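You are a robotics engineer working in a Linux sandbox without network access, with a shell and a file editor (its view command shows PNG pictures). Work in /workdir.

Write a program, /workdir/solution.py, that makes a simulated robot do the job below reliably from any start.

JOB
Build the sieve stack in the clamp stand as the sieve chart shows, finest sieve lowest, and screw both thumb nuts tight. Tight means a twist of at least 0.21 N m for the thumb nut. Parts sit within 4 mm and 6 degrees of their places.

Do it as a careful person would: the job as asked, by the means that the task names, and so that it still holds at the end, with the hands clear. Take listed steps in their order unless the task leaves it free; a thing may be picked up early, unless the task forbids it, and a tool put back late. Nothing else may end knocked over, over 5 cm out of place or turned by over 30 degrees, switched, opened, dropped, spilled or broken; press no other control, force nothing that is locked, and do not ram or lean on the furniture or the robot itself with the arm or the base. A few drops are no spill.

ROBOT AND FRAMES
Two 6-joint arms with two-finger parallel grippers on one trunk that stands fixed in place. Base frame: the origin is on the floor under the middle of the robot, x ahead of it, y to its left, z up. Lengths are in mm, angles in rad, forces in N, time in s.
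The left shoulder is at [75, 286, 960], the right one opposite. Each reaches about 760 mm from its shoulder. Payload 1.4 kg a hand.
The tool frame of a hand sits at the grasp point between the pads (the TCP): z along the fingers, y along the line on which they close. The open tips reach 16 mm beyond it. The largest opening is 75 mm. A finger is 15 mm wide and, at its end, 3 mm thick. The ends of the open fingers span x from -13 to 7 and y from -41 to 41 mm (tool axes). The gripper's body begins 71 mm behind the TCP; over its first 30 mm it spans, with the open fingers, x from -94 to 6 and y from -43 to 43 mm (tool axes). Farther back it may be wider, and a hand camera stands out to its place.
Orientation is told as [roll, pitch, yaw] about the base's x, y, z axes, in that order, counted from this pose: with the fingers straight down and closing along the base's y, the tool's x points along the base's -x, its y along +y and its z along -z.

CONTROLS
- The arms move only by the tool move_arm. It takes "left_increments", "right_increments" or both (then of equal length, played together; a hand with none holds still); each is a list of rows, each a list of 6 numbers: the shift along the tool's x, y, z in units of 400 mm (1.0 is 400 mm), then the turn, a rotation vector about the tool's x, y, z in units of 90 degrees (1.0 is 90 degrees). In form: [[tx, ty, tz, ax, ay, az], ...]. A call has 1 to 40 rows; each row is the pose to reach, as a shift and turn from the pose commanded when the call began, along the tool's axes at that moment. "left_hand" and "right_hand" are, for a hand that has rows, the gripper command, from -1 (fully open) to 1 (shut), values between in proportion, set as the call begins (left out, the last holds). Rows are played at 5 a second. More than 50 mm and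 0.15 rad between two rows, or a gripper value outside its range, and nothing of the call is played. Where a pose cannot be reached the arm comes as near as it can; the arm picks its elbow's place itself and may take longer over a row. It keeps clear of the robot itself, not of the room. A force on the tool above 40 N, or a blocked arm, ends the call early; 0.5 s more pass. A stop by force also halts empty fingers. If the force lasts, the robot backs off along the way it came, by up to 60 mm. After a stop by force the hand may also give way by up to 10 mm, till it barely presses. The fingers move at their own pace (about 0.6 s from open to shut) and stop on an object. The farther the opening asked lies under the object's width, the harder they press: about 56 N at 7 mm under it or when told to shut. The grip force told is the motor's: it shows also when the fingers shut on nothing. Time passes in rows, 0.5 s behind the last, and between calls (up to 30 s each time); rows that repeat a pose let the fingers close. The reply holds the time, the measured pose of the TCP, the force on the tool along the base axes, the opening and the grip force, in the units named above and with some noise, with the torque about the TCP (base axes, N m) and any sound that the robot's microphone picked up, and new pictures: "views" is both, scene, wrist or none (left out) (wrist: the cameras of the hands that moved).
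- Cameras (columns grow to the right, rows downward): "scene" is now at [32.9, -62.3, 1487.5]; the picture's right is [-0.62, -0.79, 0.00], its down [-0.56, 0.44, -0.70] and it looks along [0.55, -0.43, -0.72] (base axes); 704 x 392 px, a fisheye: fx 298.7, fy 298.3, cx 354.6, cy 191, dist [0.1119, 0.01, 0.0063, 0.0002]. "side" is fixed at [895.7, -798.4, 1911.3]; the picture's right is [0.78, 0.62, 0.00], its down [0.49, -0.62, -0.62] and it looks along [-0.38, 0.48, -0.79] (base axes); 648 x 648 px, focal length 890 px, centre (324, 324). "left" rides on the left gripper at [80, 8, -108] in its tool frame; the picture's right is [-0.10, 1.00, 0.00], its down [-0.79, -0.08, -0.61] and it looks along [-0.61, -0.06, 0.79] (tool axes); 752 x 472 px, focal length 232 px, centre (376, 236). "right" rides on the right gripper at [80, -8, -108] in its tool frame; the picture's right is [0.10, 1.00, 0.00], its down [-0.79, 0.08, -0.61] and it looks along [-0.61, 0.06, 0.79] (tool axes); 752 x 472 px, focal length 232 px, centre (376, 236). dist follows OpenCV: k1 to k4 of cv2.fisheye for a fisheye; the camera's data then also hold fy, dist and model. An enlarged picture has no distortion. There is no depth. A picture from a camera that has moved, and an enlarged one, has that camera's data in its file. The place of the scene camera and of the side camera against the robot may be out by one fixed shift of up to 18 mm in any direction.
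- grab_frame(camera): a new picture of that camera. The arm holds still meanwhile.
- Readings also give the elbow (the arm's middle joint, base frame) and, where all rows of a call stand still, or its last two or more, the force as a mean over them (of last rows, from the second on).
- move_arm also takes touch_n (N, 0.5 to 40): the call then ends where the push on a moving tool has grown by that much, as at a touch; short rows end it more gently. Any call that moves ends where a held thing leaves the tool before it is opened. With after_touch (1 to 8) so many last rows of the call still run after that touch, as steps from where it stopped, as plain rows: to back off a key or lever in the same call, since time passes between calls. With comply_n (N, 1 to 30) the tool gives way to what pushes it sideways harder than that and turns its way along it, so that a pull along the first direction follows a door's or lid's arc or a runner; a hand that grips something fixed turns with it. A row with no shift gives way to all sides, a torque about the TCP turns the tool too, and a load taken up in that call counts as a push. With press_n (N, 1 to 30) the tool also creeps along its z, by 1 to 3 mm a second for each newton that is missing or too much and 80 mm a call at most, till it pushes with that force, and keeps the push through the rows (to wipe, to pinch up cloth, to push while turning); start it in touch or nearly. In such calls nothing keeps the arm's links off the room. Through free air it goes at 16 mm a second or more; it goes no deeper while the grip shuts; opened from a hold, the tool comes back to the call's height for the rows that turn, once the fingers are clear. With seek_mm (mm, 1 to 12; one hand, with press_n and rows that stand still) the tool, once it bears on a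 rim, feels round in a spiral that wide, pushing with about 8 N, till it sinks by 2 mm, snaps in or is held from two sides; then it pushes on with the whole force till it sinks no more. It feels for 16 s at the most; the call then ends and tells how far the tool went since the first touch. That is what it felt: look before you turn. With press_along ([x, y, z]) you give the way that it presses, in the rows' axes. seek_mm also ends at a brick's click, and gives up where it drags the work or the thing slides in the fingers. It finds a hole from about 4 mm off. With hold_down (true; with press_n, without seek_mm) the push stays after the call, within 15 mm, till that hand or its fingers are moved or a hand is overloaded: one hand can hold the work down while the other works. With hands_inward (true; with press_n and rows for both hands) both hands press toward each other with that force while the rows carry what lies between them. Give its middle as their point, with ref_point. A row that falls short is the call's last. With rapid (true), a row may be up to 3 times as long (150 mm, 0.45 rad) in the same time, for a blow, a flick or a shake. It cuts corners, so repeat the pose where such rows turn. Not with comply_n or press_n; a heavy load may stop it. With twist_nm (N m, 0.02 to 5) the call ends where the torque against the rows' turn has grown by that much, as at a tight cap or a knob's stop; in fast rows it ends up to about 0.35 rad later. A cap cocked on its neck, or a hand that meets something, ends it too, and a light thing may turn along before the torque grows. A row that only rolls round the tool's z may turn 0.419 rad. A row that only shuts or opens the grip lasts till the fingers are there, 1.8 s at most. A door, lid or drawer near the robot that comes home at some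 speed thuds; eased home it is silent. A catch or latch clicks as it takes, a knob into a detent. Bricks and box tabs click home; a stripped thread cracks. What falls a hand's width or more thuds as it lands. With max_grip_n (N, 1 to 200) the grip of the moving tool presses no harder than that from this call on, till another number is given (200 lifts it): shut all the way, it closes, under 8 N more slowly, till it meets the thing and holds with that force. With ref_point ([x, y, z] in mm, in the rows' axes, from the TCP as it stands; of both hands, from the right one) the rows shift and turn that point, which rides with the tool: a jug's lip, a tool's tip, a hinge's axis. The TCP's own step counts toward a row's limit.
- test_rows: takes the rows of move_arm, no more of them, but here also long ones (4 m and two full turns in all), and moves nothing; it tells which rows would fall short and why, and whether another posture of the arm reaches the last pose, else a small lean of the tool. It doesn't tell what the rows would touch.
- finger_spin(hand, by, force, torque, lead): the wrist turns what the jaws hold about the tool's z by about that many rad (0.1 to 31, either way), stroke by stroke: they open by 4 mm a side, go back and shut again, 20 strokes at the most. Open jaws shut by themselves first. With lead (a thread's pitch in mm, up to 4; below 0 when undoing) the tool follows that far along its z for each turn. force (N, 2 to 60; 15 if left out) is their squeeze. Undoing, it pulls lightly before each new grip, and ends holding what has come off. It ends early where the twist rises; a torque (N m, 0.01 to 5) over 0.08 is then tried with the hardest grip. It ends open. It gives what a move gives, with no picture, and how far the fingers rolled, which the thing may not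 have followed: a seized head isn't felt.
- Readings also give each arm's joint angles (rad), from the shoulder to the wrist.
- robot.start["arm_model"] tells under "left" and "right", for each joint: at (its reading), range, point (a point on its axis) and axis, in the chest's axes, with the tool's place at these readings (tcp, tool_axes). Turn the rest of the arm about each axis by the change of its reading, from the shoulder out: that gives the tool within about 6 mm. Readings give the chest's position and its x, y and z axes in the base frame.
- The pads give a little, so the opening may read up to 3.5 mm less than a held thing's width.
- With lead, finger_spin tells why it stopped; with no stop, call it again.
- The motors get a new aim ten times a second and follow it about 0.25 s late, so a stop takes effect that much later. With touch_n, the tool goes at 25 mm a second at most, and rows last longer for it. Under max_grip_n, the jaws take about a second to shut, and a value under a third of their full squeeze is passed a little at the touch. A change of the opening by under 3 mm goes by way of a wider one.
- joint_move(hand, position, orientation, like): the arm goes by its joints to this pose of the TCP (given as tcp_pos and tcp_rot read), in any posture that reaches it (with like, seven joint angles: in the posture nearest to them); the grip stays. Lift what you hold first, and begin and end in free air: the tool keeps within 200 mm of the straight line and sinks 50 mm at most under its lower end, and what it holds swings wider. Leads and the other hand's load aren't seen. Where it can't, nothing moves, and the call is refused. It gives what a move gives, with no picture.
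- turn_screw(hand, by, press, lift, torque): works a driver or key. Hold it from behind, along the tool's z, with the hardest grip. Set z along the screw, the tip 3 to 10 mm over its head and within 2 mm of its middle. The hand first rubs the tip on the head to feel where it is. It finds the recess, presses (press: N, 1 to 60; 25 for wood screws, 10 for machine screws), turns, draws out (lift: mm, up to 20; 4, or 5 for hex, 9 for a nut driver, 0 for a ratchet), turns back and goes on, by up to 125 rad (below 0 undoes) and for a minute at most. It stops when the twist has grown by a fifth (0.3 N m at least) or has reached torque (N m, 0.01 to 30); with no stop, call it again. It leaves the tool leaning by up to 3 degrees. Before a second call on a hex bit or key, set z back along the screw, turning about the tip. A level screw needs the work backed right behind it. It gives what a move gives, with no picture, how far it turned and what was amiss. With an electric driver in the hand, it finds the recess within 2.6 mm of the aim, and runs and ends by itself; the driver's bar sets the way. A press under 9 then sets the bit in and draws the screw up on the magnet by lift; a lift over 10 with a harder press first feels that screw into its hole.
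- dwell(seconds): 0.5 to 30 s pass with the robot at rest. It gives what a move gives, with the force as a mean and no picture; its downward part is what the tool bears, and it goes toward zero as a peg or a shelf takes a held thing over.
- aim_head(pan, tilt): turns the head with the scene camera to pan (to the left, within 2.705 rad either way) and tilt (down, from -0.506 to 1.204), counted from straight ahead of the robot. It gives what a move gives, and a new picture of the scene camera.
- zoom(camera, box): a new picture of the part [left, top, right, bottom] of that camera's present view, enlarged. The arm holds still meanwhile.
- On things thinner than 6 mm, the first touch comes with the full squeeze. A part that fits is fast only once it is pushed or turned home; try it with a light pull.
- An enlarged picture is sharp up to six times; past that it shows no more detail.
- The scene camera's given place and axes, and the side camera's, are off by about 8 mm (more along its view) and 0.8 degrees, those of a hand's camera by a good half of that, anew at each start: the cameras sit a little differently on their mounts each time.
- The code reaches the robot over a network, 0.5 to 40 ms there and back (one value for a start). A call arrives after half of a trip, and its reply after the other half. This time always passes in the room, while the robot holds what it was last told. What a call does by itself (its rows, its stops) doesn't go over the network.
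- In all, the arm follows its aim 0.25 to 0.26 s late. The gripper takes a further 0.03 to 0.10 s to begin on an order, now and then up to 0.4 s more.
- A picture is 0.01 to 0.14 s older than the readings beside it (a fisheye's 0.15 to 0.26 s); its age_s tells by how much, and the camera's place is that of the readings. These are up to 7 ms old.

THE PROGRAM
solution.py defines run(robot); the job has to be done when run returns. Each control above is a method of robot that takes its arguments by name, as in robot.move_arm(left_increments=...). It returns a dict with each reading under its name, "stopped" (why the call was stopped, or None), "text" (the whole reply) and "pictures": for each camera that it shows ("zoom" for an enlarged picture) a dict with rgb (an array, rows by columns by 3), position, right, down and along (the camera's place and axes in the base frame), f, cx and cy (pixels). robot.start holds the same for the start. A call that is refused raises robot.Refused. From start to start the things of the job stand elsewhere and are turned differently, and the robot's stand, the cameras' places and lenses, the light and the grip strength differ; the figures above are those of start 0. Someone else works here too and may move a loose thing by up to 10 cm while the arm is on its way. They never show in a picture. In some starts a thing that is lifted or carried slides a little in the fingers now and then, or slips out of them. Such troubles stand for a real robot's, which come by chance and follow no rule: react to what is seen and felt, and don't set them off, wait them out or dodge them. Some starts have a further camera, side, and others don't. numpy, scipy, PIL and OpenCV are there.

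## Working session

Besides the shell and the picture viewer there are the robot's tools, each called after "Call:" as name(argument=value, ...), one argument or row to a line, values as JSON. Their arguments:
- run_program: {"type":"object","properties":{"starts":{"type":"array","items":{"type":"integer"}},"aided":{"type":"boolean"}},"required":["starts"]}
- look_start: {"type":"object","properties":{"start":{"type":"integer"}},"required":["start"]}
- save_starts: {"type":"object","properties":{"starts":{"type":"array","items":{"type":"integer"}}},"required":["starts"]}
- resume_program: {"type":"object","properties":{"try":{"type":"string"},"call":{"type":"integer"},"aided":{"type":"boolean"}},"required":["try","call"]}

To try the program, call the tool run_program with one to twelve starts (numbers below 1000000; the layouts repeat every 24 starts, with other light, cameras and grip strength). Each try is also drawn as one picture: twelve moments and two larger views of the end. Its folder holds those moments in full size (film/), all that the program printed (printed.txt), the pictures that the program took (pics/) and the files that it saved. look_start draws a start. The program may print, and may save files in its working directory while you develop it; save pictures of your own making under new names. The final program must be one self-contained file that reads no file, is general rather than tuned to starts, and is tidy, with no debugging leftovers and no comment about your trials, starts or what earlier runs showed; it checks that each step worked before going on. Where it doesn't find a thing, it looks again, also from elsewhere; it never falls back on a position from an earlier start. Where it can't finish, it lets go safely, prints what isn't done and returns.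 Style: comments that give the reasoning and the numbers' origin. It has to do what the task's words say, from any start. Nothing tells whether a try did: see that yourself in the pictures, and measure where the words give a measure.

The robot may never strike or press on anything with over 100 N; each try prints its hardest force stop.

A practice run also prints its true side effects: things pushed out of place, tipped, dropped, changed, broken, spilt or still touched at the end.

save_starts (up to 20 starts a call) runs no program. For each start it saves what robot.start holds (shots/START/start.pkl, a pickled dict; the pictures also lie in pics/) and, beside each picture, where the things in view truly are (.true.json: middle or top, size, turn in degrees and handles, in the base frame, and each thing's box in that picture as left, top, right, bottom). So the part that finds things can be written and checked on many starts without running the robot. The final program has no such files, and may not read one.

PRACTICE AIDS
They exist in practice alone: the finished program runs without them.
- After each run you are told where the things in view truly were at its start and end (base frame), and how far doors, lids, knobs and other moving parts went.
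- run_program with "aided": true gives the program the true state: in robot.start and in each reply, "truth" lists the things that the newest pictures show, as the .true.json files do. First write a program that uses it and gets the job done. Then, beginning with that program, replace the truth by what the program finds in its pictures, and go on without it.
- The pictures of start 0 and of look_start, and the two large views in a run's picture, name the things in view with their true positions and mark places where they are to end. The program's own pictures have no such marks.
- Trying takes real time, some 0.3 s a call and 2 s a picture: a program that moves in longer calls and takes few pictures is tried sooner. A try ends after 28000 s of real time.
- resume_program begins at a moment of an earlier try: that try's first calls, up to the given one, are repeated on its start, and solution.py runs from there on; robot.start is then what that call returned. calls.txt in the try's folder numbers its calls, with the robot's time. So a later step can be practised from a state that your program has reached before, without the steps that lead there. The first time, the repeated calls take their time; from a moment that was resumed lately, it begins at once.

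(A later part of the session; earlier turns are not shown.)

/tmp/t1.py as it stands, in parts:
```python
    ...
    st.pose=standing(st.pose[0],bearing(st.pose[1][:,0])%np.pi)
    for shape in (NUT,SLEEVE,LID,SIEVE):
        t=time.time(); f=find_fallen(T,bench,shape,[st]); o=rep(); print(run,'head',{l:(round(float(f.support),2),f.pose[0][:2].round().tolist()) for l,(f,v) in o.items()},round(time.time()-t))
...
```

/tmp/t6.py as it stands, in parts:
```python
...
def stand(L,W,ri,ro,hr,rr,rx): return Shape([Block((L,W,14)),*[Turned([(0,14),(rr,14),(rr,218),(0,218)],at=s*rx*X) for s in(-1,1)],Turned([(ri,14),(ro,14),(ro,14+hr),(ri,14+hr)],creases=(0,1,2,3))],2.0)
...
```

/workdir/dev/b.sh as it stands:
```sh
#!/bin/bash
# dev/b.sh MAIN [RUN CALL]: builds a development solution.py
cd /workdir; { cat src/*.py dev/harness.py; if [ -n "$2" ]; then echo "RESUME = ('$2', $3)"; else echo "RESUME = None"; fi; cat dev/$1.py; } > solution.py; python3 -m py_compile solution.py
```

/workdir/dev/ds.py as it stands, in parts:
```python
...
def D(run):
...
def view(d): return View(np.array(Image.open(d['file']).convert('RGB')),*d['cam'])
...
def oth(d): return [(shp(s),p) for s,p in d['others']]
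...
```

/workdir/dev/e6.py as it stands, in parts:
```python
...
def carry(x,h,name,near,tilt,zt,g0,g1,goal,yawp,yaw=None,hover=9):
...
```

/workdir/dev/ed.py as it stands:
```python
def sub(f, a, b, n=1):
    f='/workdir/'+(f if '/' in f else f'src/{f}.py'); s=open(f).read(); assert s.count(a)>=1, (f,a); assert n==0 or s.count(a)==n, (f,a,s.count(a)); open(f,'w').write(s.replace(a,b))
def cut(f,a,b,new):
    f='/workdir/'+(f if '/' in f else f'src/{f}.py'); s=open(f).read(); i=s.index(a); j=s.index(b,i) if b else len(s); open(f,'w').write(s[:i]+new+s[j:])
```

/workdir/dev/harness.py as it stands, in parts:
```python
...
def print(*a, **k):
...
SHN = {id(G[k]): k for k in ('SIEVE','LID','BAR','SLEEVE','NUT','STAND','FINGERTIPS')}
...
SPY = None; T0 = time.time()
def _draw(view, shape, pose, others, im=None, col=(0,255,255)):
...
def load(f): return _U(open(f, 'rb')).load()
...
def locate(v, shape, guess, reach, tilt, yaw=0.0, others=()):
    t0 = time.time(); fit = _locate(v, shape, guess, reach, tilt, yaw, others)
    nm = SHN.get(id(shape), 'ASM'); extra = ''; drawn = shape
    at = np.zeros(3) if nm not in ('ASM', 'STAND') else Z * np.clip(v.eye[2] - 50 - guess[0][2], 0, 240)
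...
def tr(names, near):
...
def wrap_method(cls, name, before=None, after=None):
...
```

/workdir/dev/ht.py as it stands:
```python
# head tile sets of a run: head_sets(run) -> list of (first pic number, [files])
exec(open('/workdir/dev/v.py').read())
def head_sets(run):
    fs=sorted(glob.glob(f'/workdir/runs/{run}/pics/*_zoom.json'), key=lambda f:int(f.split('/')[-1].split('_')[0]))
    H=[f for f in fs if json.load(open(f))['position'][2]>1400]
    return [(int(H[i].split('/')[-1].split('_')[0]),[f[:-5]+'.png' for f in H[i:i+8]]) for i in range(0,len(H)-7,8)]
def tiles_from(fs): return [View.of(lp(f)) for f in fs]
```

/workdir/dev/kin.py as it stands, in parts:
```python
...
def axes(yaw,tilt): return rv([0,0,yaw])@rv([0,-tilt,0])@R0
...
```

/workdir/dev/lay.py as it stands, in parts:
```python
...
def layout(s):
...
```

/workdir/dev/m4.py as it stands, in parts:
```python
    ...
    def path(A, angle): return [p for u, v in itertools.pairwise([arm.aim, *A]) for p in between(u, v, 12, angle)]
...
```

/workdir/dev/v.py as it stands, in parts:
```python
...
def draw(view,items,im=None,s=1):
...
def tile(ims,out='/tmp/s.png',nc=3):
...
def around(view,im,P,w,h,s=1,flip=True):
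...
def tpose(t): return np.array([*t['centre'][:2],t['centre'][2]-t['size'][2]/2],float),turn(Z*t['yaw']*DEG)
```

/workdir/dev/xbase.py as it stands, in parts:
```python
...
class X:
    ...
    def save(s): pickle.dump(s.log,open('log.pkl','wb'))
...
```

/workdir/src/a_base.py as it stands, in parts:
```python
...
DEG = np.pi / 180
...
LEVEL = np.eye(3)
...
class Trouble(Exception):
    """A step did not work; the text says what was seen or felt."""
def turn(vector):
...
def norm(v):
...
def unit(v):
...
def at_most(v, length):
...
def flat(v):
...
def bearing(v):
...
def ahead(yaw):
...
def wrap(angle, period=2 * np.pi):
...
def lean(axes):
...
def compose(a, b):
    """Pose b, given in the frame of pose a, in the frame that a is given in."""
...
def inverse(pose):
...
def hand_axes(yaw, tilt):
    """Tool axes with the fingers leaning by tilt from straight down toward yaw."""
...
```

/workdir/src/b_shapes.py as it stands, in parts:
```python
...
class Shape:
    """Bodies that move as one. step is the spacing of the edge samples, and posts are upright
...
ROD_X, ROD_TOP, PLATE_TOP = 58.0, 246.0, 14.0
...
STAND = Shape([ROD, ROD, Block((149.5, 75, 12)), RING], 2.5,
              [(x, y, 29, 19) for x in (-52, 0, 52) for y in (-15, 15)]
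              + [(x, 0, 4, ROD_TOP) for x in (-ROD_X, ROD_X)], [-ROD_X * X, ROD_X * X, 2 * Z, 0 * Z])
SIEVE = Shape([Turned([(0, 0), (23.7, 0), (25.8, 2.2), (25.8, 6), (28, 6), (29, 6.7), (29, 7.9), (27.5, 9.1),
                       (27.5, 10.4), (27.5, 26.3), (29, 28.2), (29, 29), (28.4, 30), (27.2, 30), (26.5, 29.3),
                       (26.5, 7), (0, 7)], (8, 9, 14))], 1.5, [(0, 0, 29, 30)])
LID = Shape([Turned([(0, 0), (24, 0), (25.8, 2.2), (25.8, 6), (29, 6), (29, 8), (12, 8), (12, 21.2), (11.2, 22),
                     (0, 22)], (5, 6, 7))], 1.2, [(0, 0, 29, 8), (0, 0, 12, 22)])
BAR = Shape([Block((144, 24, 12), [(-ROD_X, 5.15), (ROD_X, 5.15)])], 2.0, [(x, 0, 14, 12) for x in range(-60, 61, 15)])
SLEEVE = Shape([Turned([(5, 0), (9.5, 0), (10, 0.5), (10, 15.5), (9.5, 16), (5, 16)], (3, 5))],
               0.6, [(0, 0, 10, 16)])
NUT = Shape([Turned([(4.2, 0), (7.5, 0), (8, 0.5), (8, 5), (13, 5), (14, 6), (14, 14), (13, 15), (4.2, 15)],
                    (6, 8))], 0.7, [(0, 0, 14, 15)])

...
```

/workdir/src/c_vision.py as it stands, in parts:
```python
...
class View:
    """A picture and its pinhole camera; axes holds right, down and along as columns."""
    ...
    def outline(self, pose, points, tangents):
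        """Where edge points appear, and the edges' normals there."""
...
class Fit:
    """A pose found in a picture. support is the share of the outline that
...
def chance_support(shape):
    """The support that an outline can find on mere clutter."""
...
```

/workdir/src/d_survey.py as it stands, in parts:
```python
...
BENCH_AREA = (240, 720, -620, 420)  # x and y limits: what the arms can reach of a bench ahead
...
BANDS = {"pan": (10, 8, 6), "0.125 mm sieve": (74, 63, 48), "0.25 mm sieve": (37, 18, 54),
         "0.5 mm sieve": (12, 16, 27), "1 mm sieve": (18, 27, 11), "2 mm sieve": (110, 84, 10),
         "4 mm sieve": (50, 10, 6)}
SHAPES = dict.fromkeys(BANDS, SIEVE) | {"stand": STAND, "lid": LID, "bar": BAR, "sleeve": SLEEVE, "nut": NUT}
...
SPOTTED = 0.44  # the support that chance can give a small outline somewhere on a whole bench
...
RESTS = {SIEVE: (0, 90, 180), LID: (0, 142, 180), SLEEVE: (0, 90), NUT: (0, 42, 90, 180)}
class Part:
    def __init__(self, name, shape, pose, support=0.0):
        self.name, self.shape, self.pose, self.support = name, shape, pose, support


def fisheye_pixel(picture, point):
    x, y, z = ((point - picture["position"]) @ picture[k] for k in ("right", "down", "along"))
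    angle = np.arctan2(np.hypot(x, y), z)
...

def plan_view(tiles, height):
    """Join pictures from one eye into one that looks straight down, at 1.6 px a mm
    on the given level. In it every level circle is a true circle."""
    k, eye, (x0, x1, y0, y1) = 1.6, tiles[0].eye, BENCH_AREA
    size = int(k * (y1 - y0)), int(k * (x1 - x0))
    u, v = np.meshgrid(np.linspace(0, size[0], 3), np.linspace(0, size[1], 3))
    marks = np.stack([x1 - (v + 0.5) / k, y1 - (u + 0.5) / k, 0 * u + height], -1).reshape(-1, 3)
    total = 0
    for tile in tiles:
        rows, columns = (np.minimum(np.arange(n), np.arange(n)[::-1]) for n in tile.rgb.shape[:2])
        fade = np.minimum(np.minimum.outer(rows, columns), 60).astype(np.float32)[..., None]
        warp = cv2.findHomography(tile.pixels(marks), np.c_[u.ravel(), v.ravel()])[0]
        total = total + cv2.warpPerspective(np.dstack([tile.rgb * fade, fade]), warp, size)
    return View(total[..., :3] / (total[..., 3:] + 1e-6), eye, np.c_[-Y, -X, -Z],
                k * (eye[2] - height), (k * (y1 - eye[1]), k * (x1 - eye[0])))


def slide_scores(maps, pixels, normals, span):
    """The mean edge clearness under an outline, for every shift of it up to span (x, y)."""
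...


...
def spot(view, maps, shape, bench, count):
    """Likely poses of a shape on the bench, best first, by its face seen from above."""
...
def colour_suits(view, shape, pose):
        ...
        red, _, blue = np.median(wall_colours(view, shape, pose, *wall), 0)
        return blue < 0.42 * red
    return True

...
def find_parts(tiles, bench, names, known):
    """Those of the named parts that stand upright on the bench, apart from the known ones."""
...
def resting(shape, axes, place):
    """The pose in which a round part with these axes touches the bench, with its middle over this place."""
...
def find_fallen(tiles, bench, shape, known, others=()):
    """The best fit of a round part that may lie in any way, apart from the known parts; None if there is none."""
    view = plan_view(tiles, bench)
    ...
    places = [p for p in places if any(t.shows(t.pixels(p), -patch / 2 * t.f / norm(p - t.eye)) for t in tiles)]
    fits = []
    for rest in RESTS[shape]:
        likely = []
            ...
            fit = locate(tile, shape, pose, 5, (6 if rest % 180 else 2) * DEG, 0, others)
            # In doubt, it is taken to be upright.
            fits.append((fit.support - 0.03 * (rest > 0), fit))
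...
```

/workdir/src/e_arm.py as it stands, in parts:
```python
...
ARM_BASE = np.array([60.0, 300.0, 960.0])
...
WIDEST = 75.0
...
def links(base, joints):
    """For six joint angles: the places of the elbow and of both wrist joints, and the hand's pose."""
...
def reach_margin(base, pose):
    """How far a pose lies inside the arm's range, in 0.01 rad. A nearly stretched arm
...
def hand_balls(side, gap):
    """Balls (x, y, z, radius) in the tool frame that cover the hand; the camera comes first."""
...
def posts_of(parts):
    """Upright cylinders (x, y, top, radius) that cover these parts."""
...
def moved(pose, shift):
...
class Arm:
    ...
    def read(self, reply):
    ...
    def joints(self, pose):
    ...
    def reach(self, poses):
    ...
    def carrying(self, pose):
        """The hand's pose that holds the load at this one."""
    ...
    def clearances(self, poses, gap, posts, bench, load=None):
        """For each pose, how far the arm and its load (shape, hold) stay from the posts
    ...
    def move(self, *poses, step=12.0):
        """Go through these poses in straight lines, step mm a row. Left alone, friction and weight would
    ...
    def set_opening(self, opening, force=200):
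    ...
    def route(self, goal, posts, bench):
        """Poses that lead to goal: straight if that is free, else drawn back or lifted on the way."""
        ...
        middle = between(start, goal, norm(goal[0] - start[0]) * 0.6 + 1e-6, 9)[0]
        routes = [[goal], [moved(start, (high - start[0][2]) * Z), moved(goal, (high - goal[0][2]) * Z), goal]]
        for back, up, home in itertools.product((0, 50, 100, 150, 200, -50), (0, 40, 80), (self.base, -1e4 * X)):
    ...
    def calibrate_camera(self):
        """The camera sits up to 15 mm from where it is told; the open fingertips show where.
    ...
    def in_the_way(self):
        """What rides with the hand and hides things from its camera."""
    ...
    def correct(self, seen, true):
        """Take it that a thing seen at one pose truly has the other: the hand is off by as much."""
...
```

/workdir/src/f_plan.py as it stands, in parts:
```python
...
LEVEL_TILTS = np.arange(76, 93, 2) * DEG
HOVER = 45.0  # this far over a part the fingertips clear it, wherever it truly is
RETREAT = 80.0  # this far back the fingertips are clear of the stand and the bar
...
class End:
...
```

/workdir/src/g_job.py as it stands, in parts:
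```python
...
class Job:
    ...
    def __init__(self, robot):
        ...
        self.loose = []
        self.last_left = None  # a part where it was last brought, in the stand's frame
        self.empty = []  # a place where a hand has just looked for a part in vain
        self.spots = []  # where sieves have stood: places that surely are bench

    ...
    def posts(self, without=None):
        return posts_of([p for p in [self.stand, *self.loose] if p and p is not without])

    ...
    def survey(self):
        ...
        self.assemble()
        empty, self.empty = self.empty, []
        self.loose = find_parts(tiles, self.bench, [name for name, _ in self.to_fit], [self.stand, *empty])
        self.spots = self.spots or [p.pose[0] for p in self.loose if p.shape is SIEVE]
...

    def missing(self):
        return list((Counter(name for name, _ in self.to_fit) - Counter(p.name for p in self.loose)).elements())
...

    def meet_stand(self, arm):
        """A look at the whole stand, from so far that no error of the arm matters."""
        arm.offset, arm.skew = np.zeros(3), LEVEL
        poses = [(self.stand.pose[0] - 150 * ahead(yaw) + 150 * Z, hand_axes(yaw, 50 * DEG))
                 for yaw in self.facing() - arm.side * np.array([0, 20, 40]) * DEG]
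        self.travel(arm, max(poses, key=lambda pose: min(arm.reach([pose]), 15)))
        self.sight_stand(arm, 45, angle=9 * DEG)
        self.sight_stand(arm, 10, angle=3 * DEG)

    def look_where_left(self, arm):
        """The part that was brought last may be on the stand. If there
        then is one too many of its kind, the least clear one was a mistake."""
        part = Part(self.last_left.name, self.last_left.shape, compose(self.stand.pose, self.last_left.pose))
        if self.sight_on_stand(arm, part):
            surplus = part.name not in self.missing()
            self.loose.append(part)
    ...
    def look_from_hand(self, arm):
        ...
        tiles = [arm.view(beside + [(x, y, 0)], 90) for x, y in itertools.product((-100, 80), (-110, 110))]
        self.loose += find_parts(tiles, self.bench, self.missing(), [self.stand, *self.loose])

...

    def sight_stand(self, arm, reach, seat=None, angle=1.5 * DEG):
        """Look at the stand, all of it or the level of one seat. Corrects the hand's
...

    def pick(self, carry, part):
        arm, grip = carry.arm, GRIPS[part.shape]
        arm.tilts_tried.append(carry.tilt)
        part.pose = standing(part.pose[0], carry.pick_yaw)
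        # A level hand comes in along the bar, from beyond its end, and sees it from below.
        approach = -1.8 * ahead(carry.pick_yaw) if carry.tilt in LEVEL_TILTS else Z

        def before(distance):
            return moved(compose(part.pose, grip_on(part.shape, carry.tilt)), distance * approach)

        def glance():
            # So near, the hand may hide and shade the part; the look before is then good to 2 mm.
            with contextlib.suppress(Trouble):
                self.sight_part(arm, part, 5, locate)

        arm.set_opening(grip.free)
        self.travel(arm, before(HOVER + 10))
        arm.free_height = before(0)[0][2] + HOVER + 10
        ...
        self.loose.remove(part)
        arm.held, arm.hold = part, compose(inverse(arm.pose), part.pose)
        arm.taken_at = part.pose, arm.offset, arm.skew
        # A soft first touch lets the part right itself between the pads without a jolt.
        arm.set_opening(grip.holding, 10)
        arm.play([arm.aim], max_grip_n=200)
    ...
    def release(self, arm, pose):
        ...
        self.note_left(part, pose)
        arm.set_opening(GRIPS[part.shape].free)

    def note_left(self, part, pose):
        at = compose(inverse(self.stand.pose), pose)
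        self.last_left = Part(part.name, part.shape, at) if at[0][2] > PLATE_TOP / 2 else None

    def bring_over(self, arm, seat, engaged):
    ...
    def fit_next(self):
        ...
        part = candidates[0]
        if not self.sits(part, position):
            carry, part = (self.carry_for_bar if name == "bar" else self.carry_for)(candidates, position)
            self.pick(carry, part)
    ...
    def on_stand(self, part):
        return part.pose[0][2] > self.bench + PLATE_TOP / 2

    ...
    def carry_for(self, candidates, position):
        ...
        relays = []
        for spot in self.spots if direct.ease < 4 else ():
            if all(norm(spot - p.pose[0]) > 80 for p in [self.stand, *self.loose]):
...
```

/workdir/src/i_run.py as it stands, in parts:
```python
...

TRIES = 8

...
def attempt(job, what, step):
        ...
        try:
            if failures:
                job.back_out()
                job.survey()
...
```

```bash
cd /workdir; python3 - <<'E'
exec(open('/workdir/dev/ed.py').read())
sub('b_shapes','(6, 8))], 0.7','(0, 1, 4, 6, 8))], 0.7')
E
cat > /tmp/t3.py <<'E'
exec(open('/workdir/dev/ds.py').read())
_loc=locate; LOG=[]
def locate(*a): f=_loc(*a); LOG.append((round(lean(a[2][1])/DEG),a[2],f)); return f
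ims=[]
for run,n in (('041_start183',463),('041_start183',494),('041_start185',732)):
    d=[d for d in D(run) if d['n']==n][0]; v=view(d); b=d['guess'][0][2]; LOG.clear(); find_fallen([v],b,NUT,[],oth(d))
    print(n,d['pose'][0],b,v.eye,[(p[0][:2].round().tolist(),round(float(f.support),2)) for l,p,f in LOG if l==0])
    pv=plan_view([v],b); ims.append(around(pv,draw(pv,[(NUT,d['pose'],[],(0,255,255))],s=1),d['pose'][0],300,300,1,False))
tile(ims)
E
export OMP_NUM_THREADS=1 OPENBLAS_NUM_THREADS=1; time python3 /tmp/t3.py
```

```text
463 [ 542.76 -355.58  788.03] 787.5989684199739 [ 406.   -362.66  869.97] [([519.0, -352.0], 0.15), ([502.0, -352.0], 0.04), ([528.0, -350.0], 0.14), ([502.0, -351.0], 0.05), ([529.0, -351.0], 0.25)]
494 [ 461.3  -247.36  787.06] 787.6038541121396 [ 330.01 -283.86  870.03] [([440.0, -242.0], 0.11), ([430.0, -244.0], 0.09), ([423.0, -250.0], 0.07), ([423.0, -248.0], 0.07), ([446.0, -240.0], 0.12)]
732 [ 557.51 -324.97  766.49] 767.3170071480658 [ 411.07 -320.12  860.43] [([544.0, -318.0], 0.17), ([543.0, -318.0], 0.17), ([526.0, -319.0], 0.08), ([526.0, -318.0], 0.08), ([545.0, -318.0], 0.3)]
real	0m35.259s
user	0m35.148s
sys	0m0.176s
```

View /tmp/s.png

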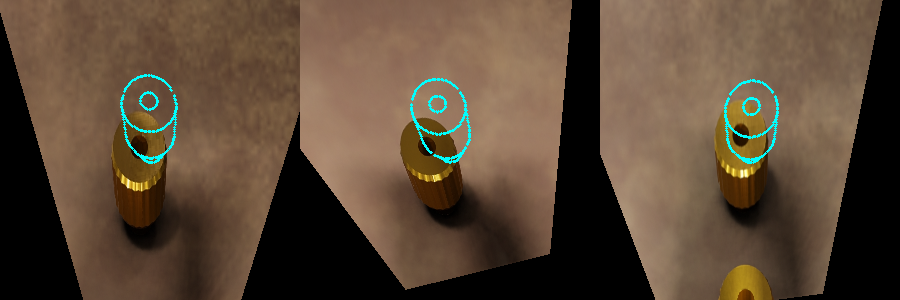

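```bash
cd /workdir; cat > /tmp/e.py <<'E'
exec(open('/workdir/dev/ed.py').read())
cut('d_survey','''def plan_view(''','''def slide_scores''','''def plan_view(tiles, height):
    """Join pictures from one eye into one that looks straight down, at 1.6 px a mm
    on the given level. In it every level circle is a true circle."""
    def projection(axes, f, centre):
        return np.array([(f, 0, centre[0] - 0.5), (0, f, centre[1] - 0.5), Z]) @ axes.T

    k, eye, (x0, x1, y0, y1) = 1.6, tiles[0].eye, BENCH_AREA
    camera = np.c_[-Y, -X, -Z], k * (eye[2] - height), (k * (y1 - eye[1]), k * (x1 - eye[0]))
    total = 0
    for tile in tiles:
        rows, columns = (np.minimum(np.arange(n), np.arange(n)[::-1]) for n in tile.rgb.shape[:2])
        fade = np.minimum(np.minimum.outer(rows, columns), 60).astype(np.float32)[..., None]
        warp = projection(*camera) @ np.linalg.inv(projection(tile.axes, tile.f, tile.centre))
        total += cv2.warpPerspective(np.dstack([tile.rgb * fade, fade]), warp, (int(k * (y1 - y0)), int(k * (x1 - x0))))
    return View(total[..., :3] / (total[..., 3:] + 1e-6), eye, *camera)


''')
sub('b_shapes','(0, 22)], (5, 6, 7))','(0, 22)], (1, 5, 6, 7))')
sub('b_shapes','(0, 7)], (8, 9, 14))','(0, 7)], (1, 8, 9, 14))')
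sub('d_survey','return blue < 0.42 * red','return blue < 0.42 * red')
E
python3 /tmp/e.py; export OMP_NUM_THREADS=1 OPENBLAS_NUM_THREADS=1; sed -i 's/for shape in (NUT,SLEEVE,LID,SIEVE)/for shape in (NUT,)/' /tmp/t1.py; python3 /tmp/t1.py
```

```text
041_start179 head {0: (0.74, [403.0, -261.0]), 42: (0.63, [404.0, -267.0]), 90: (0.51, [410.0, -268.0]), 180: (0.59, [405.0, -262.0])} 4
  hand 476 {0: 0.69, 42: 0.25, 90: 0.3, 180: 0.53} 7
  hand 511 {0: 0.68, 42: 0.28, 90: 0.25, 180: 0.45} 10
  hand 542 {0: 0.46, 42: 0.33, 90: 0.26, 180: 0.59} 14
  hand 576 {0: 0.5, 42: 0.31, 90: 0.27, 180: 0.62} 10
041_start183 head {0: (0.62, [515.0, -317.0]), 42: (0.6, [518.0, -320.0]), 90: (0.53, [520.0, -320.0]), 180: (0.64, [518.0, -319.0])} 4
  hand 463 {0: 0.64, 42: 0.27, 90: 0.24, 180: 0.38} 12
  hand 494 {0: 0.65, 42: 0.29, 90: 0.21, 180: 0.43} 14
  hand 525 {0: 0.49, 42: 0.29, 90: 0.23, 180: 0.63} 7
  hand 550 {0: 0.48, 42: 0.29, 90: 0.27, 180: 0.61} 6
041_start185 head {42: (0.46, [647.0, -165.0]), 180: (0.46, [642.0, -159.0])} 6
  hand 732 {0: 0.68, 42: 0.25, 90: 0.2, 180: 0.47} 10
  hand 778 {0: 0.35, 42: 0.24, 90: 0.21, 180: 0.3} 14
```

```bash
cd /workdir; cat > /tmp/e.py <<'E'
exec(open('/workdir/dev/ed.py').read())
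# --- finding ---
sub('d_survey','''apart from the known parts; None if there is none."""''','''apart from the known parts."""''')
sub('d_survey','''    fits = []
    for rest in''','''    fits = [Fit(None, 0.0)]
    for rest in''')
cut('d_survey','''            # In doubt, it is taken to be upright.''',None,'''            position = flat(fit.pose[0]) + resting(shape, fit.pose[1], bench * Z)[0] * Z
            fits.append(Fit((position, fit.pose[1]), fit.support + 0.03 * (rest == 0)))  # in doubt, it is upright
    return max(fits, key=lambda fit: fit.support)


''')
sub('d_survey','''        self.name, self.shape, self.pose, self.support = name, shape, pose, support
''','''        self.name, self.shape, self.pose, self.support = name, shape, pose, support

    def fallen(self):
        return lean(self.pose[1]) > 25 * DEG
''')
# --- planning ---
sub('f_plan','''HOVER = 45.0''','''TILT_RANGE = -37 * DEG, 48 * DEG  # tilted farther backward, the knuckles would
# The height and the width of the place where a fallen part is taken.
WAISTS = {SIEVE: (18, 58), LID: (6, 58), SLEEVE: (8, 20), NUT: (10, 28)}
HOVER = 45.0''')
open('/workdir/src/f_plan.py','a').write('''def turning_place(arm, spots, posts):
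    """(ease, place, yaw): a free place amid the spots, and a heading at which the hand can tilt both ways there."""
    options = [(-np.inf, None, None)]
    for pair, yaw in itertools.product(itertools.combinations_with_replacement(spots, 2), np.arange(0, 360, 15) * DEG):
        place = np.mean(pair, 0)
        poses = [(place + up * Z, hand_axes(yaw, tilt)) for up in (15, 70) for tilt in np.linspace(*TILT_RANGE, 3)]
        if (norm(posts[:, :2] - place[:2]) - posts[:, 3]).min() > 55 and (reach := arm.reach(poses)) > 0:
            options.append((together([0.4 * reach, 0.4 * arm.clearances(poses, WIDEST, posts, 0).min()]), place, yaw))
    return max(options, key=lambda option: option[0])


def grips_across(arm, part, opening, bench):
    """The poses in which a hand can take a fallen part across its waist without touching
    the bench, each with the tilt that the hand would have if the part were upright."""
    balls = hand_balls(arm.side, opening)
    lowest = bench + 1 + balls[:, 3] + 2 * DEG * norm(balls[:, :3])  # the hand's tilt is good to 2 degrees
    waist = part.pose[0] + WAISTS[part.shape][0] * part.pose[1][:, 2]
    for yaw, tilt in itertools.product(np.arange(0, 360, 15) * DEG, np.arange(-180, 180, 3) * DEG):
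        axes = part.pose[1] @ hand_axes(yaw, tilt)
        position = waist - axes @ (1, 0, 11)  # 5 mm within the pads on all sides
        lift = (lowest - position[2] - balls[:, :3] @ axes[2]).max(initial=0)
        if lift < 5.5:
            yield (position + lift * Z, axes), wrap(tilt, np.pi) if part.shape is SLEEVE else tilt


def plan_turn(arms, part, opening, spots, posts, bench):
    """(arm, its pose at the part, a place, its axes there) for the turn that brings a fallen part nearest to upright."""
    options = []
    for arm in arms:
        ease, place, yaw = turning_place(arm, spots, posts)
        for hand, tilt in grips_across(arm, part, opening, bench) if ease > -5 else ():
            poses = [hand, moved(hand, (HOVER + 10) * Z)]
            if (reach := arm.reach(poses)) > 3 and (room := arm.clearances(poses, opening, posts, 0).min()) > 2:
                final = np.clip(tilt, *TILT_RANGE)
                # 5 degrees of lean that are left cost as much as a mm of room, and so do 5 of the jaws' slope.
                cost = (abs(tilt - final) + abs(hand[1][2, 1])) / (5 * DEG)
                options.append((together([ease, 0.7 * reach, room]) - cost, arm, hand, place, hand_axes(yaw, final)))
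    if not options:
        raise Trouble(f"the {part.name} has fallen over where no hand can turn it up")
    return max(options, key=lambda option: option[0])[1:]


''')
# --- job ---
sub('g_job','''self.empty = []  # a place where a hand has just looked for a part in vain''','''self.empty = []  # places where a hand has looked in vain for the part that is due''')
cut('g_job','''        empty, self.empty = self.empty, []
''','''    def missing(''','''        self.loose = find_parts(tiles, self.bench, [name for name, _ in self.to_fit], [self.stand, *self.empty])
        self.spots = self.spots or [p.pose[0] for p in self.loose if p.shape is SIEVE]
        looks = [tiles]
        for arm in self.arms:
            if not arm.calibrated:
                arm.calibrate_camera()
            self.meet_stand(arm)
            if self.last_left and not any(map(self.on_stand, self.loose)):
                self.look_where_left(arm)
            if self.missing():
                looks.append(self.look_from_hand(arm))
        if self.to_fit and self.to_fit[0][0] in self.missing():
            self.look_for_fallen(self.to_fit[0][0], looks)

    def known(self, without=None):
        return [p for p in [self.stand, *self.loose, *self.empty] if p and p is not without]

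''')
sub('g_job','''return posts_of([p for p in [self.stand, *self.loose] if p and p is not without])''','''return posts_of(self.known(without))''')
cut('g_job','''    def meet_stand(''','''    def look_where_left''','''    def meet_stand(self, arm):
        """A look at the whole stand, from so far that no error of the arm matters; if need be, from several sides."""
        arm.offset, arm.skew = np.zeros(3), LEVEL
        poses = [(self.stand.pose[0] - 150 * ahead(yaw) + 150 * Z, hand_axes(yaw, 50 * DEG))
                 for yaw in -arm.side * np.array([0, 20, 40]) * DEG]
        for pose in sorted(poses, key=lambda pose: -min(arm.reach([pose]), 15)):
            self.travel(arm, pose)
            with contextlib.suppress(Trouble):
                self.sight_stand(arm, 45, angle=9 * DEG)
                self.sight_stand(arm, 10, angle=3 * DEG)
                return
            arm.offset, arm.skew = np.zeros(3), LEVEL
        raise Trouble(f"the {arm.name} hand's camera does not find the stand from any side")

''')
cut('g_job','''        self.loose += find_parts(tiles, self.bench, self.missing(), [self.stand, *self.loose])''','''    def sight_stand(''','''        self.loose += find_parts(tiles, self.bench, self.missing(), self.known())
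        return tiles

    def look_for_fallen(self, name, looks):
        """A part that is not seen standing may lie on its side. A hand
        will look closer, so even a faint likeness is worth noting."""
        shape = SHAPES[name]
        fits = [find_fallen(tiles, self.bench, shape, self.known()) for tiles in looks]
        fit = max(fits, key=lambda fit: fit.support)
        if fit.support > SPOTTED - 0.06:
            self.loose.append(Part(name, shape, fit.pose, fit.support))
        else:
            self.empty = []  # the hand may have overlooked it

    def not_there(self, part):
        self.empty.append(Part("nothing", Shape([], 1.0), part.pose))
        return Trouble(f"the {part.name} is not where it was seen before")

    def hiding(self, arm, part):
        """What may hide a part from the hand's camera."""
        return arm.in_the_way() + [(p.shape, p.pose) for p in self.known(part)
                                   if norm(flat(p.pose[0] - part.pose[0])) < 150]

    def sight_rest(self, part):
        """Look from close over a part on the bench which way up it lies."""
        place = flat(part.pose[0]) + self.bench * Z
        over = End(place + 2 * HOVER * Z, None, [(0, 0)], self.posts(part) + (0, 0, 0, 15))
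        way = plan_carry(self.arms, NUT, over, over, self.bench, np.arange(0, 51, 5) * DEG)
        self.travel(way.arm, compose(standing(over.position, way.pick_yaw), grip_on(NUT, way.tilt)))
        way.arm.set_opening(WIDEST)
        view = way.arm.view(place + [(0, 0, 10)], 25 + WAISTS[part.shape][1])
        fit = find_fallen([view], self.bench, part.shape, self.known(part), self.hiding(way.arm, part))
        if fit.support < SPOTTED:
            raise self.not_there(part)
        part.pose = fit.pose

    def sight_part(self, arm, part, reach, find=locate_widening):
        """Look at a loose part and bring the hand's pose and the part's into agreement. Standing on the
        bench it is level, so any lean is the hand's; otherwise it may lean by 7 degrees more than was thought."""
        view = arm.view(arm.outline(part.shape, part.pose), reach + 3)
        level = not self.on_stand(part) and not part.fallen()
        fit = find(view, part.shape, part.pose, reach, (2.5 if level or part.shape is BAR else 7) * DEG,
                   (1 + reach / 8) * DEG * (part.shape is BAR), self.hiding(arm, part))
        if fit.support < chance_support(part.shape):
            raise self.not_there(part) if reach > 12 else Trouble(f"the {part.name} has got out of sight")
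        # The height and up to 12 mm sideways are the arm's error; more means that the part lies elsewhere.
        shift = flat(fit.pose[0] - part.pose[0])
        part.pose = moved(part.pose, shift - at_most(shift, 12))
        if part.shape is BAR:
            part.pose = standing(part.pose[0], bearing(fit.pose[1][:, 0]))
        arm.correct(fit.pose if level else (fit.pose[0], part.pose[1]), part.pose)

''')
cut('g_job','''    def pick(self''','''        def glance():''','''    def pick(self, carry, part):
        carry.arm.tilts_tried.append(carry.tilt)
        part.pose = standing(part.pose[0], carry.pick_yaw)
        # A level hand comes in along the bar, from beyond its end, and sees it from below.
        approach = -1.8 * ahead(carry.pick_yaw) if carry.tilt in LEVEL_TILTS else Z
        self.take(carry.arm, part, grip_on(part.shape, carry.tilt), approach, GRIPS[part.shape][:2])

    def take(self, arm, part, grip, approach, openings):
        """Come from this direction to grip, the hand's pose in the part's frame, and lift the part."""
        def before(distance):
            return moved(compose(part.pose, grip), distance * approach)

''')
sub('g_job','''        arm.set_opening(grip.free)
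        self.travel(arm, before''','''        arm.set_opening(openings[0])
        self.travel(arm, before''')
sub('g_job','''        arm.held, arm.hold = part, compose(inverse(arm.pose), part.pose)
''','''        arm.held, arm.hold, arm.openings = part, compose(inverse(arm.pose), part.pose), openings
''')
sub('g_job','arm.set_opening(grip.holding, 10)','arm.set_opening(openings[1], 10)')
sub('g_job','''        arm.set_opening(GRIPS[part.shape].free)

''','''        arm.set_opening(arm.openings[0])

    def stand_up(self, part):
        """A hand at the bench can tilt by 90 degrees or so, so a part that
        lies upside down is first set on its side, and then taken anew."""
        opening = min(WAISTS[part.shape][1] + 22, WIDEST)
        for _ in range(5):
            self.sight_rest(part)
            if not part.fallen():
                return
            arm, hand, place, axes = plan_turn(self.arms, part, opening, self.spots, self.posts(part), self.bench)
            approach = unit(Z - hand[1][2, 1] * hand[1][:, 1])
            self.take(arm, part, compose(inverse(part.pose), hand), approach, (opening, 0))
            self.set_down(arm, resting(part.shape, axes @ arm.hold[1], place))
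        raise Trouble(f"the {part.name} does not come to stand upright")

''')
sub('g_job','''        self.last_left = Part(part.name, part.shape, at) if at[0][2] > PLATE_TOP / 2 else None
''','''        self.last_left = Part(part.name, part.shape, at) if self.on_stand(Part(part.name, part.shape, pose)) else None
''')
sub('g_job','return part.pose[0][2] > self.bench + PLATE_TOP / 2','return part.pose[0][2] > self.bench + PLATE_TOP / 2 and not part.fallen()')
sub('g_job','''        if not self.sits(part, position):
            carry''','''        if self.troubled and part.shape in RESTS and not self.on_stand(part):
            for candidate in candidates:
                self.stand_up(candidate)
        if not self.sits(part, position):
            carry''')
sub('g_job','''        self.last_left = None
        self.to_fit.pop(0)''','''        self.last_left, self.empty = None, []
        self.to_fit.pop(0)''')
sub('g_job','''        self.spots = []  #''','''        self.troubled = False  # whether the present step has failed before
        self.spots = []  #''')
sub('i_run','''            if failures:
                job.back_out()''','''            job.troubled = failures > 0
            if job.troubled:
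                job.back_out()''')
sub('i_run','TRIES = 8','TRIES = 10')
sub('d_survey','for rest in RESTS[shape]:','for rest in RESTS.get(shape, ()):')
E
python3 /tmp/e.py; cat > dev/tturn.py <<'E'
# kinematic dry run of stand_up: random fallen poses
exec(open('/workdir/dev/v.py').read())
sys.path.insert(0,'/workdir/dev'); from lay import layout
rng=np.random.default_rng(int(sys.argv[1])); names=list(BANDS)+['lid','bar','sleeve','sleeve','nut','nut']
class R: pass
for n in map(int,sys.argv[2:]):
    R.start=pickle.load(open(f'/workdir/shots/{n}/start.pkl','rb')); L=layout(n); st=[t for t in L if t['name']=='clamp stand']
    S=np.array([*st[0]['centre'][:2],775.]) if st else np.array({7:(565,60,775.),11:(515,-40,775.),16:(515,-90,775.)}[n])
    T=[t for k in('pan','test sieve','sieve lid','clamp bar','sleeve','nut') for t in L if k in t['name']]
    P=[Part(k,SHAPES[k],tpose(t)) for k,t in zip(names,T)]; out=[]
    for k in (12,rng.choice([1,4,7,9,9])):
        J=Job(R); J.bench=775; J.stand=Part('stand',STAND,standing(S,np.pi/2)); J.spots=[p.pose[0] for p in P[:7]]
        J.fitted=[Part(a,SHAPES[a],(at,LEVEL)) for a,at in SEATS[:k]]; J.assemble(); sh=P[k].shape; J.loose=P[k+1:]
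        while True:
            at=P[k].pose[0]+rng.uniform(30,110)*ahead(rng.uniform(0,7)); Q=J.posts()
            if (norm(Q[:,:2]-at[:2])-Q[:,3]).min()>30: break
        rest=rng.choice(RESTS[sh][1:]); p=Part(names[k],sh,resting(sh,turn(Z*rng.uniform(0,7))@turn(Y*rest*DEG),at)); o=f'{names[k][-5:]}{at[:2].round().astype(int).tolist()} {rest}'
        for a in J.arms: a.reading=(np.array([170,450*a.side,1000.]),hand_axes(54*DEG*a.side,0))
        def go(a,g): a.route(g,J.posts(),775); a.reading=g
        try:
            for i in range(4):
                if not p.fallen(): break
                over=End(flat(p.pose[0])+865*Z,None,[(0,0)],J.posts()+(0,0,0,15)); w=plan_carry(J.arms,NUT,over,over,775,np.arange(0,51,5)*DEG)
                st='look'; go(w.arm,compose(standing(over.position,w.pick_yaw),grip_on(NUT,w.tilt)))
                op=min(WAISTS[sh][1]+22,75); t0=time.time(); a,hand,place,axes=plan_turn(J.arms,p,op,J.spots,J.posts(),775); a.gap=op
                st='to'; go(a,moved(hand,55*Z)); a.held,a.hold=p,compose(inverse(hand),p.pose); p.pose=resting(sh,axes@a.hold[1],place)
                o+=f' >{a.name[0]}{lean(p.pose[1])/DEG:.0f}'; st='carry'; go(a,moved(a.carrying(p.pose),45*Z)); a.held=None
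        except Trouble as e: o+=f' !{st}:{str(e)[-16:]}'
        out.append(o)
    print(n,' | '.join(out),f'{time.time()-t0:.0f}s',flush=True)
E
export OMP_NUM_THREADS=1 OPENBLAS_NUM_THREADS=1; (python3 dev/tturn.py 1 $(seq 0 11) > /tmp/a.txt 2>&1 &  python3 dev/tturn.py 2 $(seq 12 23) > /tmp/b.txt 2>&1; wait); cat /tmp/a.txt /tmp/b.txt
```

```text
0 nut[654, -280] 90 >r78 >r0 | lid[395, -484] 142 >r50 >r0 1s
1 nut[339, -226] 180 >r96 >r12 | leeve[394, -75] 90 >r178 >r180 >r180 >r180 2s
2 nut[412, -335] 90 !look:d can turn it up | sieve[419, -82] 90 !look:d can turn it up 0s
3 nut[287, -231] 180 >l113 >l23 | leeve[431, -63] 90 >r2 1s
4 nut[504, -369] 180 !look:d can turn it up | leeve[440, -211] 90 >l178 >l180 >l180 >l180 2s
5 nut[440, -207] 90 >r0 | sieve[386, -14] 90 >l81 >l0 2s
6 nut[535, -222] 180 !look:d can turn it up | sieve[497, 70] 90 !look:d can turn it up 0s
7 nut[394, -144] 180 >l96 >l9 | leeve[483, 16] 90 >l178 >l180 >l180 >l180 2s
8 nut[493, -376] 180 >r96 >r6 | lid[501, -222] 180 >r89 >r0 1s
9 nut[415, -301] 90 !look:d can turn it up | sieve[519, 90] 180 >l89 >l0 1s
10 nut[456, -34] 180 !to: has no free way | lid[499, -245] 142 >l125 >l30 >l0 1s
11 nut[412, -245] 180 >r96 >r15 | sieve[377, 126] 90 >l0 1s
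12 nut[587, -348] 42 !look:d can turn it up | leeve[445, -209] 90 !look:d can turn it up 1s
13 nut[311, -438] 42 !look:d can turn it up | leeve[328, -110] 90 >l178 >l180 >l180 >l180 2s
14 nut[485, -282] 90 >r0 !carry: has no free way | leeve[360, -299] 90 >l2 1s
15 nut[608, -427] 90 !look:d can turn it up | lid[363, -351] 180 !look:d can turn it up 1s
16 nut[342, -270] 90 >r0 | leeve[311, -37] 90 >l29 >l0 2s
17 nut[439, -373] 90 >r0 | leeve[472, 69] 90 >l178 >l180 >l180 >l180 2s
18 nut[447, 9] 42 >l0 | leeve[509, -382] 90 !look:d can turn it up 1s
19 nut[592, -496] 90 >r60 >r0 | sieve[428, -155] 90 >l0 1s
20 nut[564, -320] 42 >r0 | sieve[430, 24] 180 >l89 >l0 !carry: has no free way 3s
21 nut[420, -227] 90 >r0 | leeve[542, 75] 90 >l2 1s
22 nut[328, -439] 42 >r0 | leeve[635, -438] 90 >r178 >r180 >r180 >r180 2s
23 nut[527, -226] 90 >r48 >r0 | sieve[422, 171] 180 >l89 >l0 1s
```

```bash
cd /workdir; cat > /tmp/t4.py <<'E'
exec(open('/workdir/dev/v.py').read())
sys.path.insert(0,'/workdir/dev'); from lay import layout
b=ARM_BASE*(1,-1,1)
for r in range(280,640,40):
    p=b*(1,1,0)+(r,0,775); o=[]
    for lo in (-37,-25,-10,0,15):
        best=max((min(reach_margin(b,(p+up*Z,hand_axes(y*DEG,t*DEG))) for up in (15,60) for t in np.linspace(lo,48,4)),y) for y in range(0,181,10))
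        only=max((min(reach_margin(b,(p+up*Z,hand_axes(y*DEG,lo*DEG))) for up in (15,60)),y) for y in range(0,181,10))
        o.append(f'{lo}:{best[0]:.0f}@{best[1]}/{only[0]:.0f}@{only[1]}')
    print(r,*o)
for n in range(24):
    L=layout(n); T=[t for k in('pan','test sieve','sieve lid','clamp bar','sleeve','nut') for t in L if k in t['name']]; P=np.array([t['centre'] for t in T])
    st=[t['centre'][0] for t in L if t['name']=='clamp stand']
    print(n,st,[int(min(norm(flat((a+c)/2-ARM_BASE*(1,s,1))) for a in P for c in P)) for s in (1,-1)],int(P[:,0].min()),end=' | ')
E
python3 /tmp/t4.py
```

```text
280 -37:42@70/81@100 -25:50@70/74@90 -10:68@60/75@80 0:72@60/80@80 15:72@60/107@0
320 -37:34@70/78@100 -25:49@70/70@90 -10:61@60/71@90 0:73@60/75@80 15:79@50/104@0
360 -37:36@80/73@100 -25:40@70/64@100 -10:58@70/69@90 0:66@60/69@80 15:95@30/99@0
400 -37:28@80/67@100 -25:40@80/60@100 -10:48@70/60@90 0:58@70/60@80 15:92@0/92@0
440 -37:18@90/58@100 -25:28@80/58@100 -10:42@80/50@90 0:45@70/51@90 15:69@0/69@0
480 -37:12@90/41@110 -25:12@90/38@100 -10:16@80/36@100 0:23@80/33@100 15:42@0/42@0
520 -37:-12@90/33@110 -25:-10@90/28@110 -10:-10@90/19@110 0:-4@80/11@110 15:15@0/15@0
560 -37:-39@90/13@120 -25:-37@90/12@120 -10:-37@90/2@120 0:-32@80/-11@120 15:-12@0/-12@0
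600 -37:-65@90/3@120 -25:-63@90/-8@120 -10:-63@90/-16@130 0:-59@80/-33@140 15:-40@0/-40@0
0 [565.0] [412, 339] 396 | 1 [515.0] [350, 302] 362 | 2 [565.0] [439, 350] 403 | 3 [465.0] [311, 305] 310 | 4 [515.0] [379, 311] 367 | 5 [465.0] [259, 266] 310 | 6 [565.0] [441, 369] 411 | 7 [] [366, 368] 411 | 8 [515.0] [358, 292] 342 | 9 [565.0] [366, 357] 397 | 10 [565.0] [393, 361] 407 | 11 [] [306, 326] 317 | 12 [615.0] [401, 391] 416 | 13 [465.0] [328, 254] 311 | 14 [515.0] [416, 289] 344 | 15 [565.0] [390, 330] 385 | 16 [] [362, 276] 331 | 17 [565.0] [405, 387] 415 | 18 [565.0] [394, 345] 403 | 19 [515.0] [371, 301] 350 | 20 [515.0] [331, 327] 360 | 21 [515.0] [354, 294] 346 | 22 [565.0] [446, 336] 391 | 23 [515.0] [331, 284] 338 | 
```

```bash
cd /workdir; cat > /tmp/e.py <<'E'
exec(open('/workdir/dev/ed.py').read())
cut('f_plan','def turning_place','def grips_across','''def turning_place(arm, spots, posts):
    """(ease, place, yaw): a free place amid the spots, if possible 60 mm from the
    nearest to the bench's edge, and a heading at which the hand can tilt both ways there."""
    options, front = [(-np.inf, None, None)], min(spot[0] for spot in spots)
    for a, b in itertools.combinations_with_replacement(spots, 2):
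        place = (a + b) / 2
        free = (norm(posts[:, :2] - place[:2]) - posts[:, 3]).min() > 55
        for yaw in bearing(place - arm.base) + np.array([-100, -85, -70, 70, 85, 100]) * DEG if free else ():
            poses = [(place + up * Z, hand_axes(yaw, tilt)) for up in (15, 70) for tilt in np.linspace(*TILT_RANGE, 3)]
            if (reach := arm.reach(poses)) > 0:
                room = arm.clearances(poses, WIDEST, posts, 0).min()
                options.append((together([0.7 * reach, 0.4 * room, (place[0] - front) / 6 + 4]), place, yaw))
    return max(options, key=lambda option: option[0])


''')
sub('g_job','[p.pose[0] for p in self.loose if p.shape is SIEVE]','[p.pose[0] for p in self.loose]')
sub('g_job','# where sieves have stood: places that surely are bench','# where the parts stood at first, the sieves first: places that surely are bench')
sub('g_job','for spot in self.spots if direct','for spot in self.spots[:len(BANDS)] if direct')
sub('e_arm','''        routes = [[goal], [moved''','''        if self.reach([middle]) < 5:  # the wrist must go the long way round
            middle = middle[0], links(self.base, (self.joints(start) + self.joints(goal)) / 2)[1][1]
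        routes = [[goal], [moved''')
sub('dev/tturn.py',"if not p.fallen(): break","if not p.fallen() or sh is SLEEVE and lean(p.pose[1])>2.7: break")
sub('dev/tturn.py',"for p in P[:7]]","for p in P]")
sub('dev/tturn.py',"a.held=None\n","a.held=None\n                if 78*DEG<lean(p.pose[1])<110*DEG: p.pose=resting(sh,turn(Z*bearing(p.pose[1][:,2]))@turn(Y*90*DEG),place)\n")
E
python3 /tmp/e.py; export OMP_NUM_THREADS=1 OPENBLAS_NUM_THREADS=1; (python3 dev/tturn.py 1 $(seq 0 11) > /tmp/a.txt 2>&1 &  python3 dev/tturn.py 2 $(seq 12 23) > /tmp/b.txt 2>&1; wait); cat /tmp/a.txt /tmp/b.txt
```

```text
0 nut[654, -280] 90 >r78 >r3 | lid[395, -484] 142 >r50 >r0 1s
1 nut[339, -226] 180 >r96 >r0 | leeve[394, -75] 90 >r178 1s
2 nut[412, -335] 90 >r18 | sieve[419, -82] 90 >r51 >r0 1s
3 nut[287, -231] 180 >r96 >r0 | leeve[431, -63] 90 >r5 1s
4 nut[504, -369] 180 >r96 >r0 | leeve[440, -211] 90 >l178 2s
5 nut[440, -207] 90 >r0 | sieve[386, -14] 90 >l81 >l9 2s
6 nut[535, -222] 180 >r96 >r6 | sieve[497, 70] 90 >r63 >r0 1s
7 nut[394, -144] 180 >r96 >r9 | leeve[483, 16] 90 >l178 2s
8 nut[493, -376] 180 >r96 >r6 | lid[501, -222] 180 >r89 >r5 1s
9 nut[415, -301] 90 >r30 >r0 | sieve[519, 90] 180 >l89 >l0 1s
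10 nut[456, -34] 180 >r96 >r6 | lid[499, -245] 142 >r69 >r0 1s
11 nut[412, -245] 180 >r96 >r0 | sieve[377, 126] 90 >l0 0s
12 nut[587, -348] 42 >r18 | leeve[445, -209] 90 >r178 1s
13 nut[311, -438] 42 >r0 | leeve[328, -110] 90 >r2 1s
14 nut[485, -282] 90 >r0 | leeve[360, -299] 90 >r2 1s
15 nut[608, -427] 90 >r0 | lid[363, -351] 180 >r89 >r0 1s
16 nut[342, -270] 90 >r0 | leeve[311, -37] 90 >r12 2s
17 nut[439, -373] 90 >r0 | leeve[472, 69] 90 >l178 1s
18 nut[447, 9] 42 >r6 | leeve[509, -382] 90 >r2 1s
19 nut[592, -496] 90 >r63 >r0 | sieve[428, -155] 90 >l0 1s
20 nut[564, -320] 42 >r0 | sieve[430, 24] 180 >l89 >l0 2s
21 nut[420, -227] 90 >r0 | leeve[542, 75] 90 >l2 1s
22 nut[328, -439] 42 >r0 | leeve[635, -438] 90 >r175 1s
23 nut[527, -226] 90 >r51 >r0 | sieve[422, 171] 180 >l89 >l2 1s
```

```bash
cd /workdir
cat >> dev/harness.py <<'E'
def _tp(part):
    nm = part.name.split()[-1]; t = tr(['test sieve' if nm == 'sieve' else nm], part.pose[0]); return t and (t['centre'], t.get('tilt'))
wrap_method(Job, 'sight_rest', after=lambda j, r, p: print(f'  {SPY.n} REST {p.name}', p.pose[0], f'lean {lean(p.pose[1])/DEG:.0f} az {bearing(p.pose[1][:, 2])/DEG:.0f}', _tp(p)))
wrap_method(Job, 'look_for_fallen', after=lambda j, r, name, looks: print(f'  {SPY.n} FALLEN?', [(p.pose[0], round(lean(p.pose[1])/DEG), round(p.support, 2)) for p in j.loose if p.name == name]))
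_plan_turn = plan_turn
def plan_turn(arms, part, *a):
    r = arm, hand, place, axes = _plan_turn(arms, part, *a)
    print(f'  {SPY.n} TURN', arm.name, 'z', hand[1][:, 2] * 10, 'slope', round(np.arcsin(hand[1][2, 1]) / DEG), 'to', place, 'z', axes[:, 2] * 10, 'lean', round(lean(axes @ hand[1].T @ part.pose[1]) / DEG)); return r
E
python3 - <<'E'
exec(open('/workdir/dev/ed.py').read())
sub('dev/harness.py',"    nm = SHN.get(id(shape), 'ASM'); extra","    if QUIET: return fit\n    nm = SHN.get(id(shape), 'ASM'); extra")
open('/workdir/dev/harness.py','a').write('''QUIET = []; _ff = find_fallen
def find_fallen(tiles, bench, shape, known, others=()):
    QUIET.append(1); t0 = time.time()
    try: fit = _ff(tiles, bench, shape, known, others)
    finally: QUIET.clear()
    print(f'  {SPY.n} ff {len(tiles)} s{fit.support:.2f}', fit.pose and (fit.pose[0], round(lean(fit.pose[1]) / DEG)), f'{time.time()-t0:.1f}s')
    if len(tiles) == 1: Image.fromarray((_draw(tiles[0], shape, fit.pose, others) if fit.pose else tiles[0].rgb)[::-1, ::-1]).save(f'f{SPY.n:04d}.jpg', quality=80)
    return fit
''')
E
cat > dev/m7.py <<'E'
TRIES = 4
def main(job):
    job = Job(SPY); job.survey(); rng = np.random.default_rng(int(abs(job.stand.pose[0][1]) * 1000))
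    for name, ang in (('nut', rng.choice([150, 150, 60, 100])), [('sleeve', 90), ('sleeve', 90), ('lid', 140), ('4 mm sieve', 140)][rng.integers(4)]):
        part = [p for p in job.loose if p.name == name][0]; e = job.end_at(part)
        c = plan_carry(job.arms, part.shape, e, e, job.bench, np.arange(40, 51, 2) * DEG); job.pick(c, part); arm = c.arm
        _, place, yaw = turning_place(arm, job.spots, job.posts())
        for a in range(int(ang), 40, -10):
            g = (place + (35 + max(0, a - 90) * 0.9) * Z, hand_axes(yaw, c.tilt - a * DEG))
            if arm.reach([g]) > 3: break
        job.travel(arm, moved(g, 40 * Z)); arm.move(g); arm.held = None; arm.set_opening(arm.openings[0]); arm.move(moved(g, 70 * Z)); print(SPY.n, 'DROPPED', name, a, place)
        job.to_fit.sort(key=lambda s: s[0] != name); first = [1]
        def step():
            if first: first.pop(); raise Trouble('dropped')
            if name in job.missing(): raise Trouble('not seen')
            for p in [p for p in job.loose if p.name == name]: job.stand_up(p)
        print(name, attempt(job, 'stand up', step), SPY.n); job.empty = []
    clear_hands(job)
E
dev/b.sh m7
```

```text
(no output)
```

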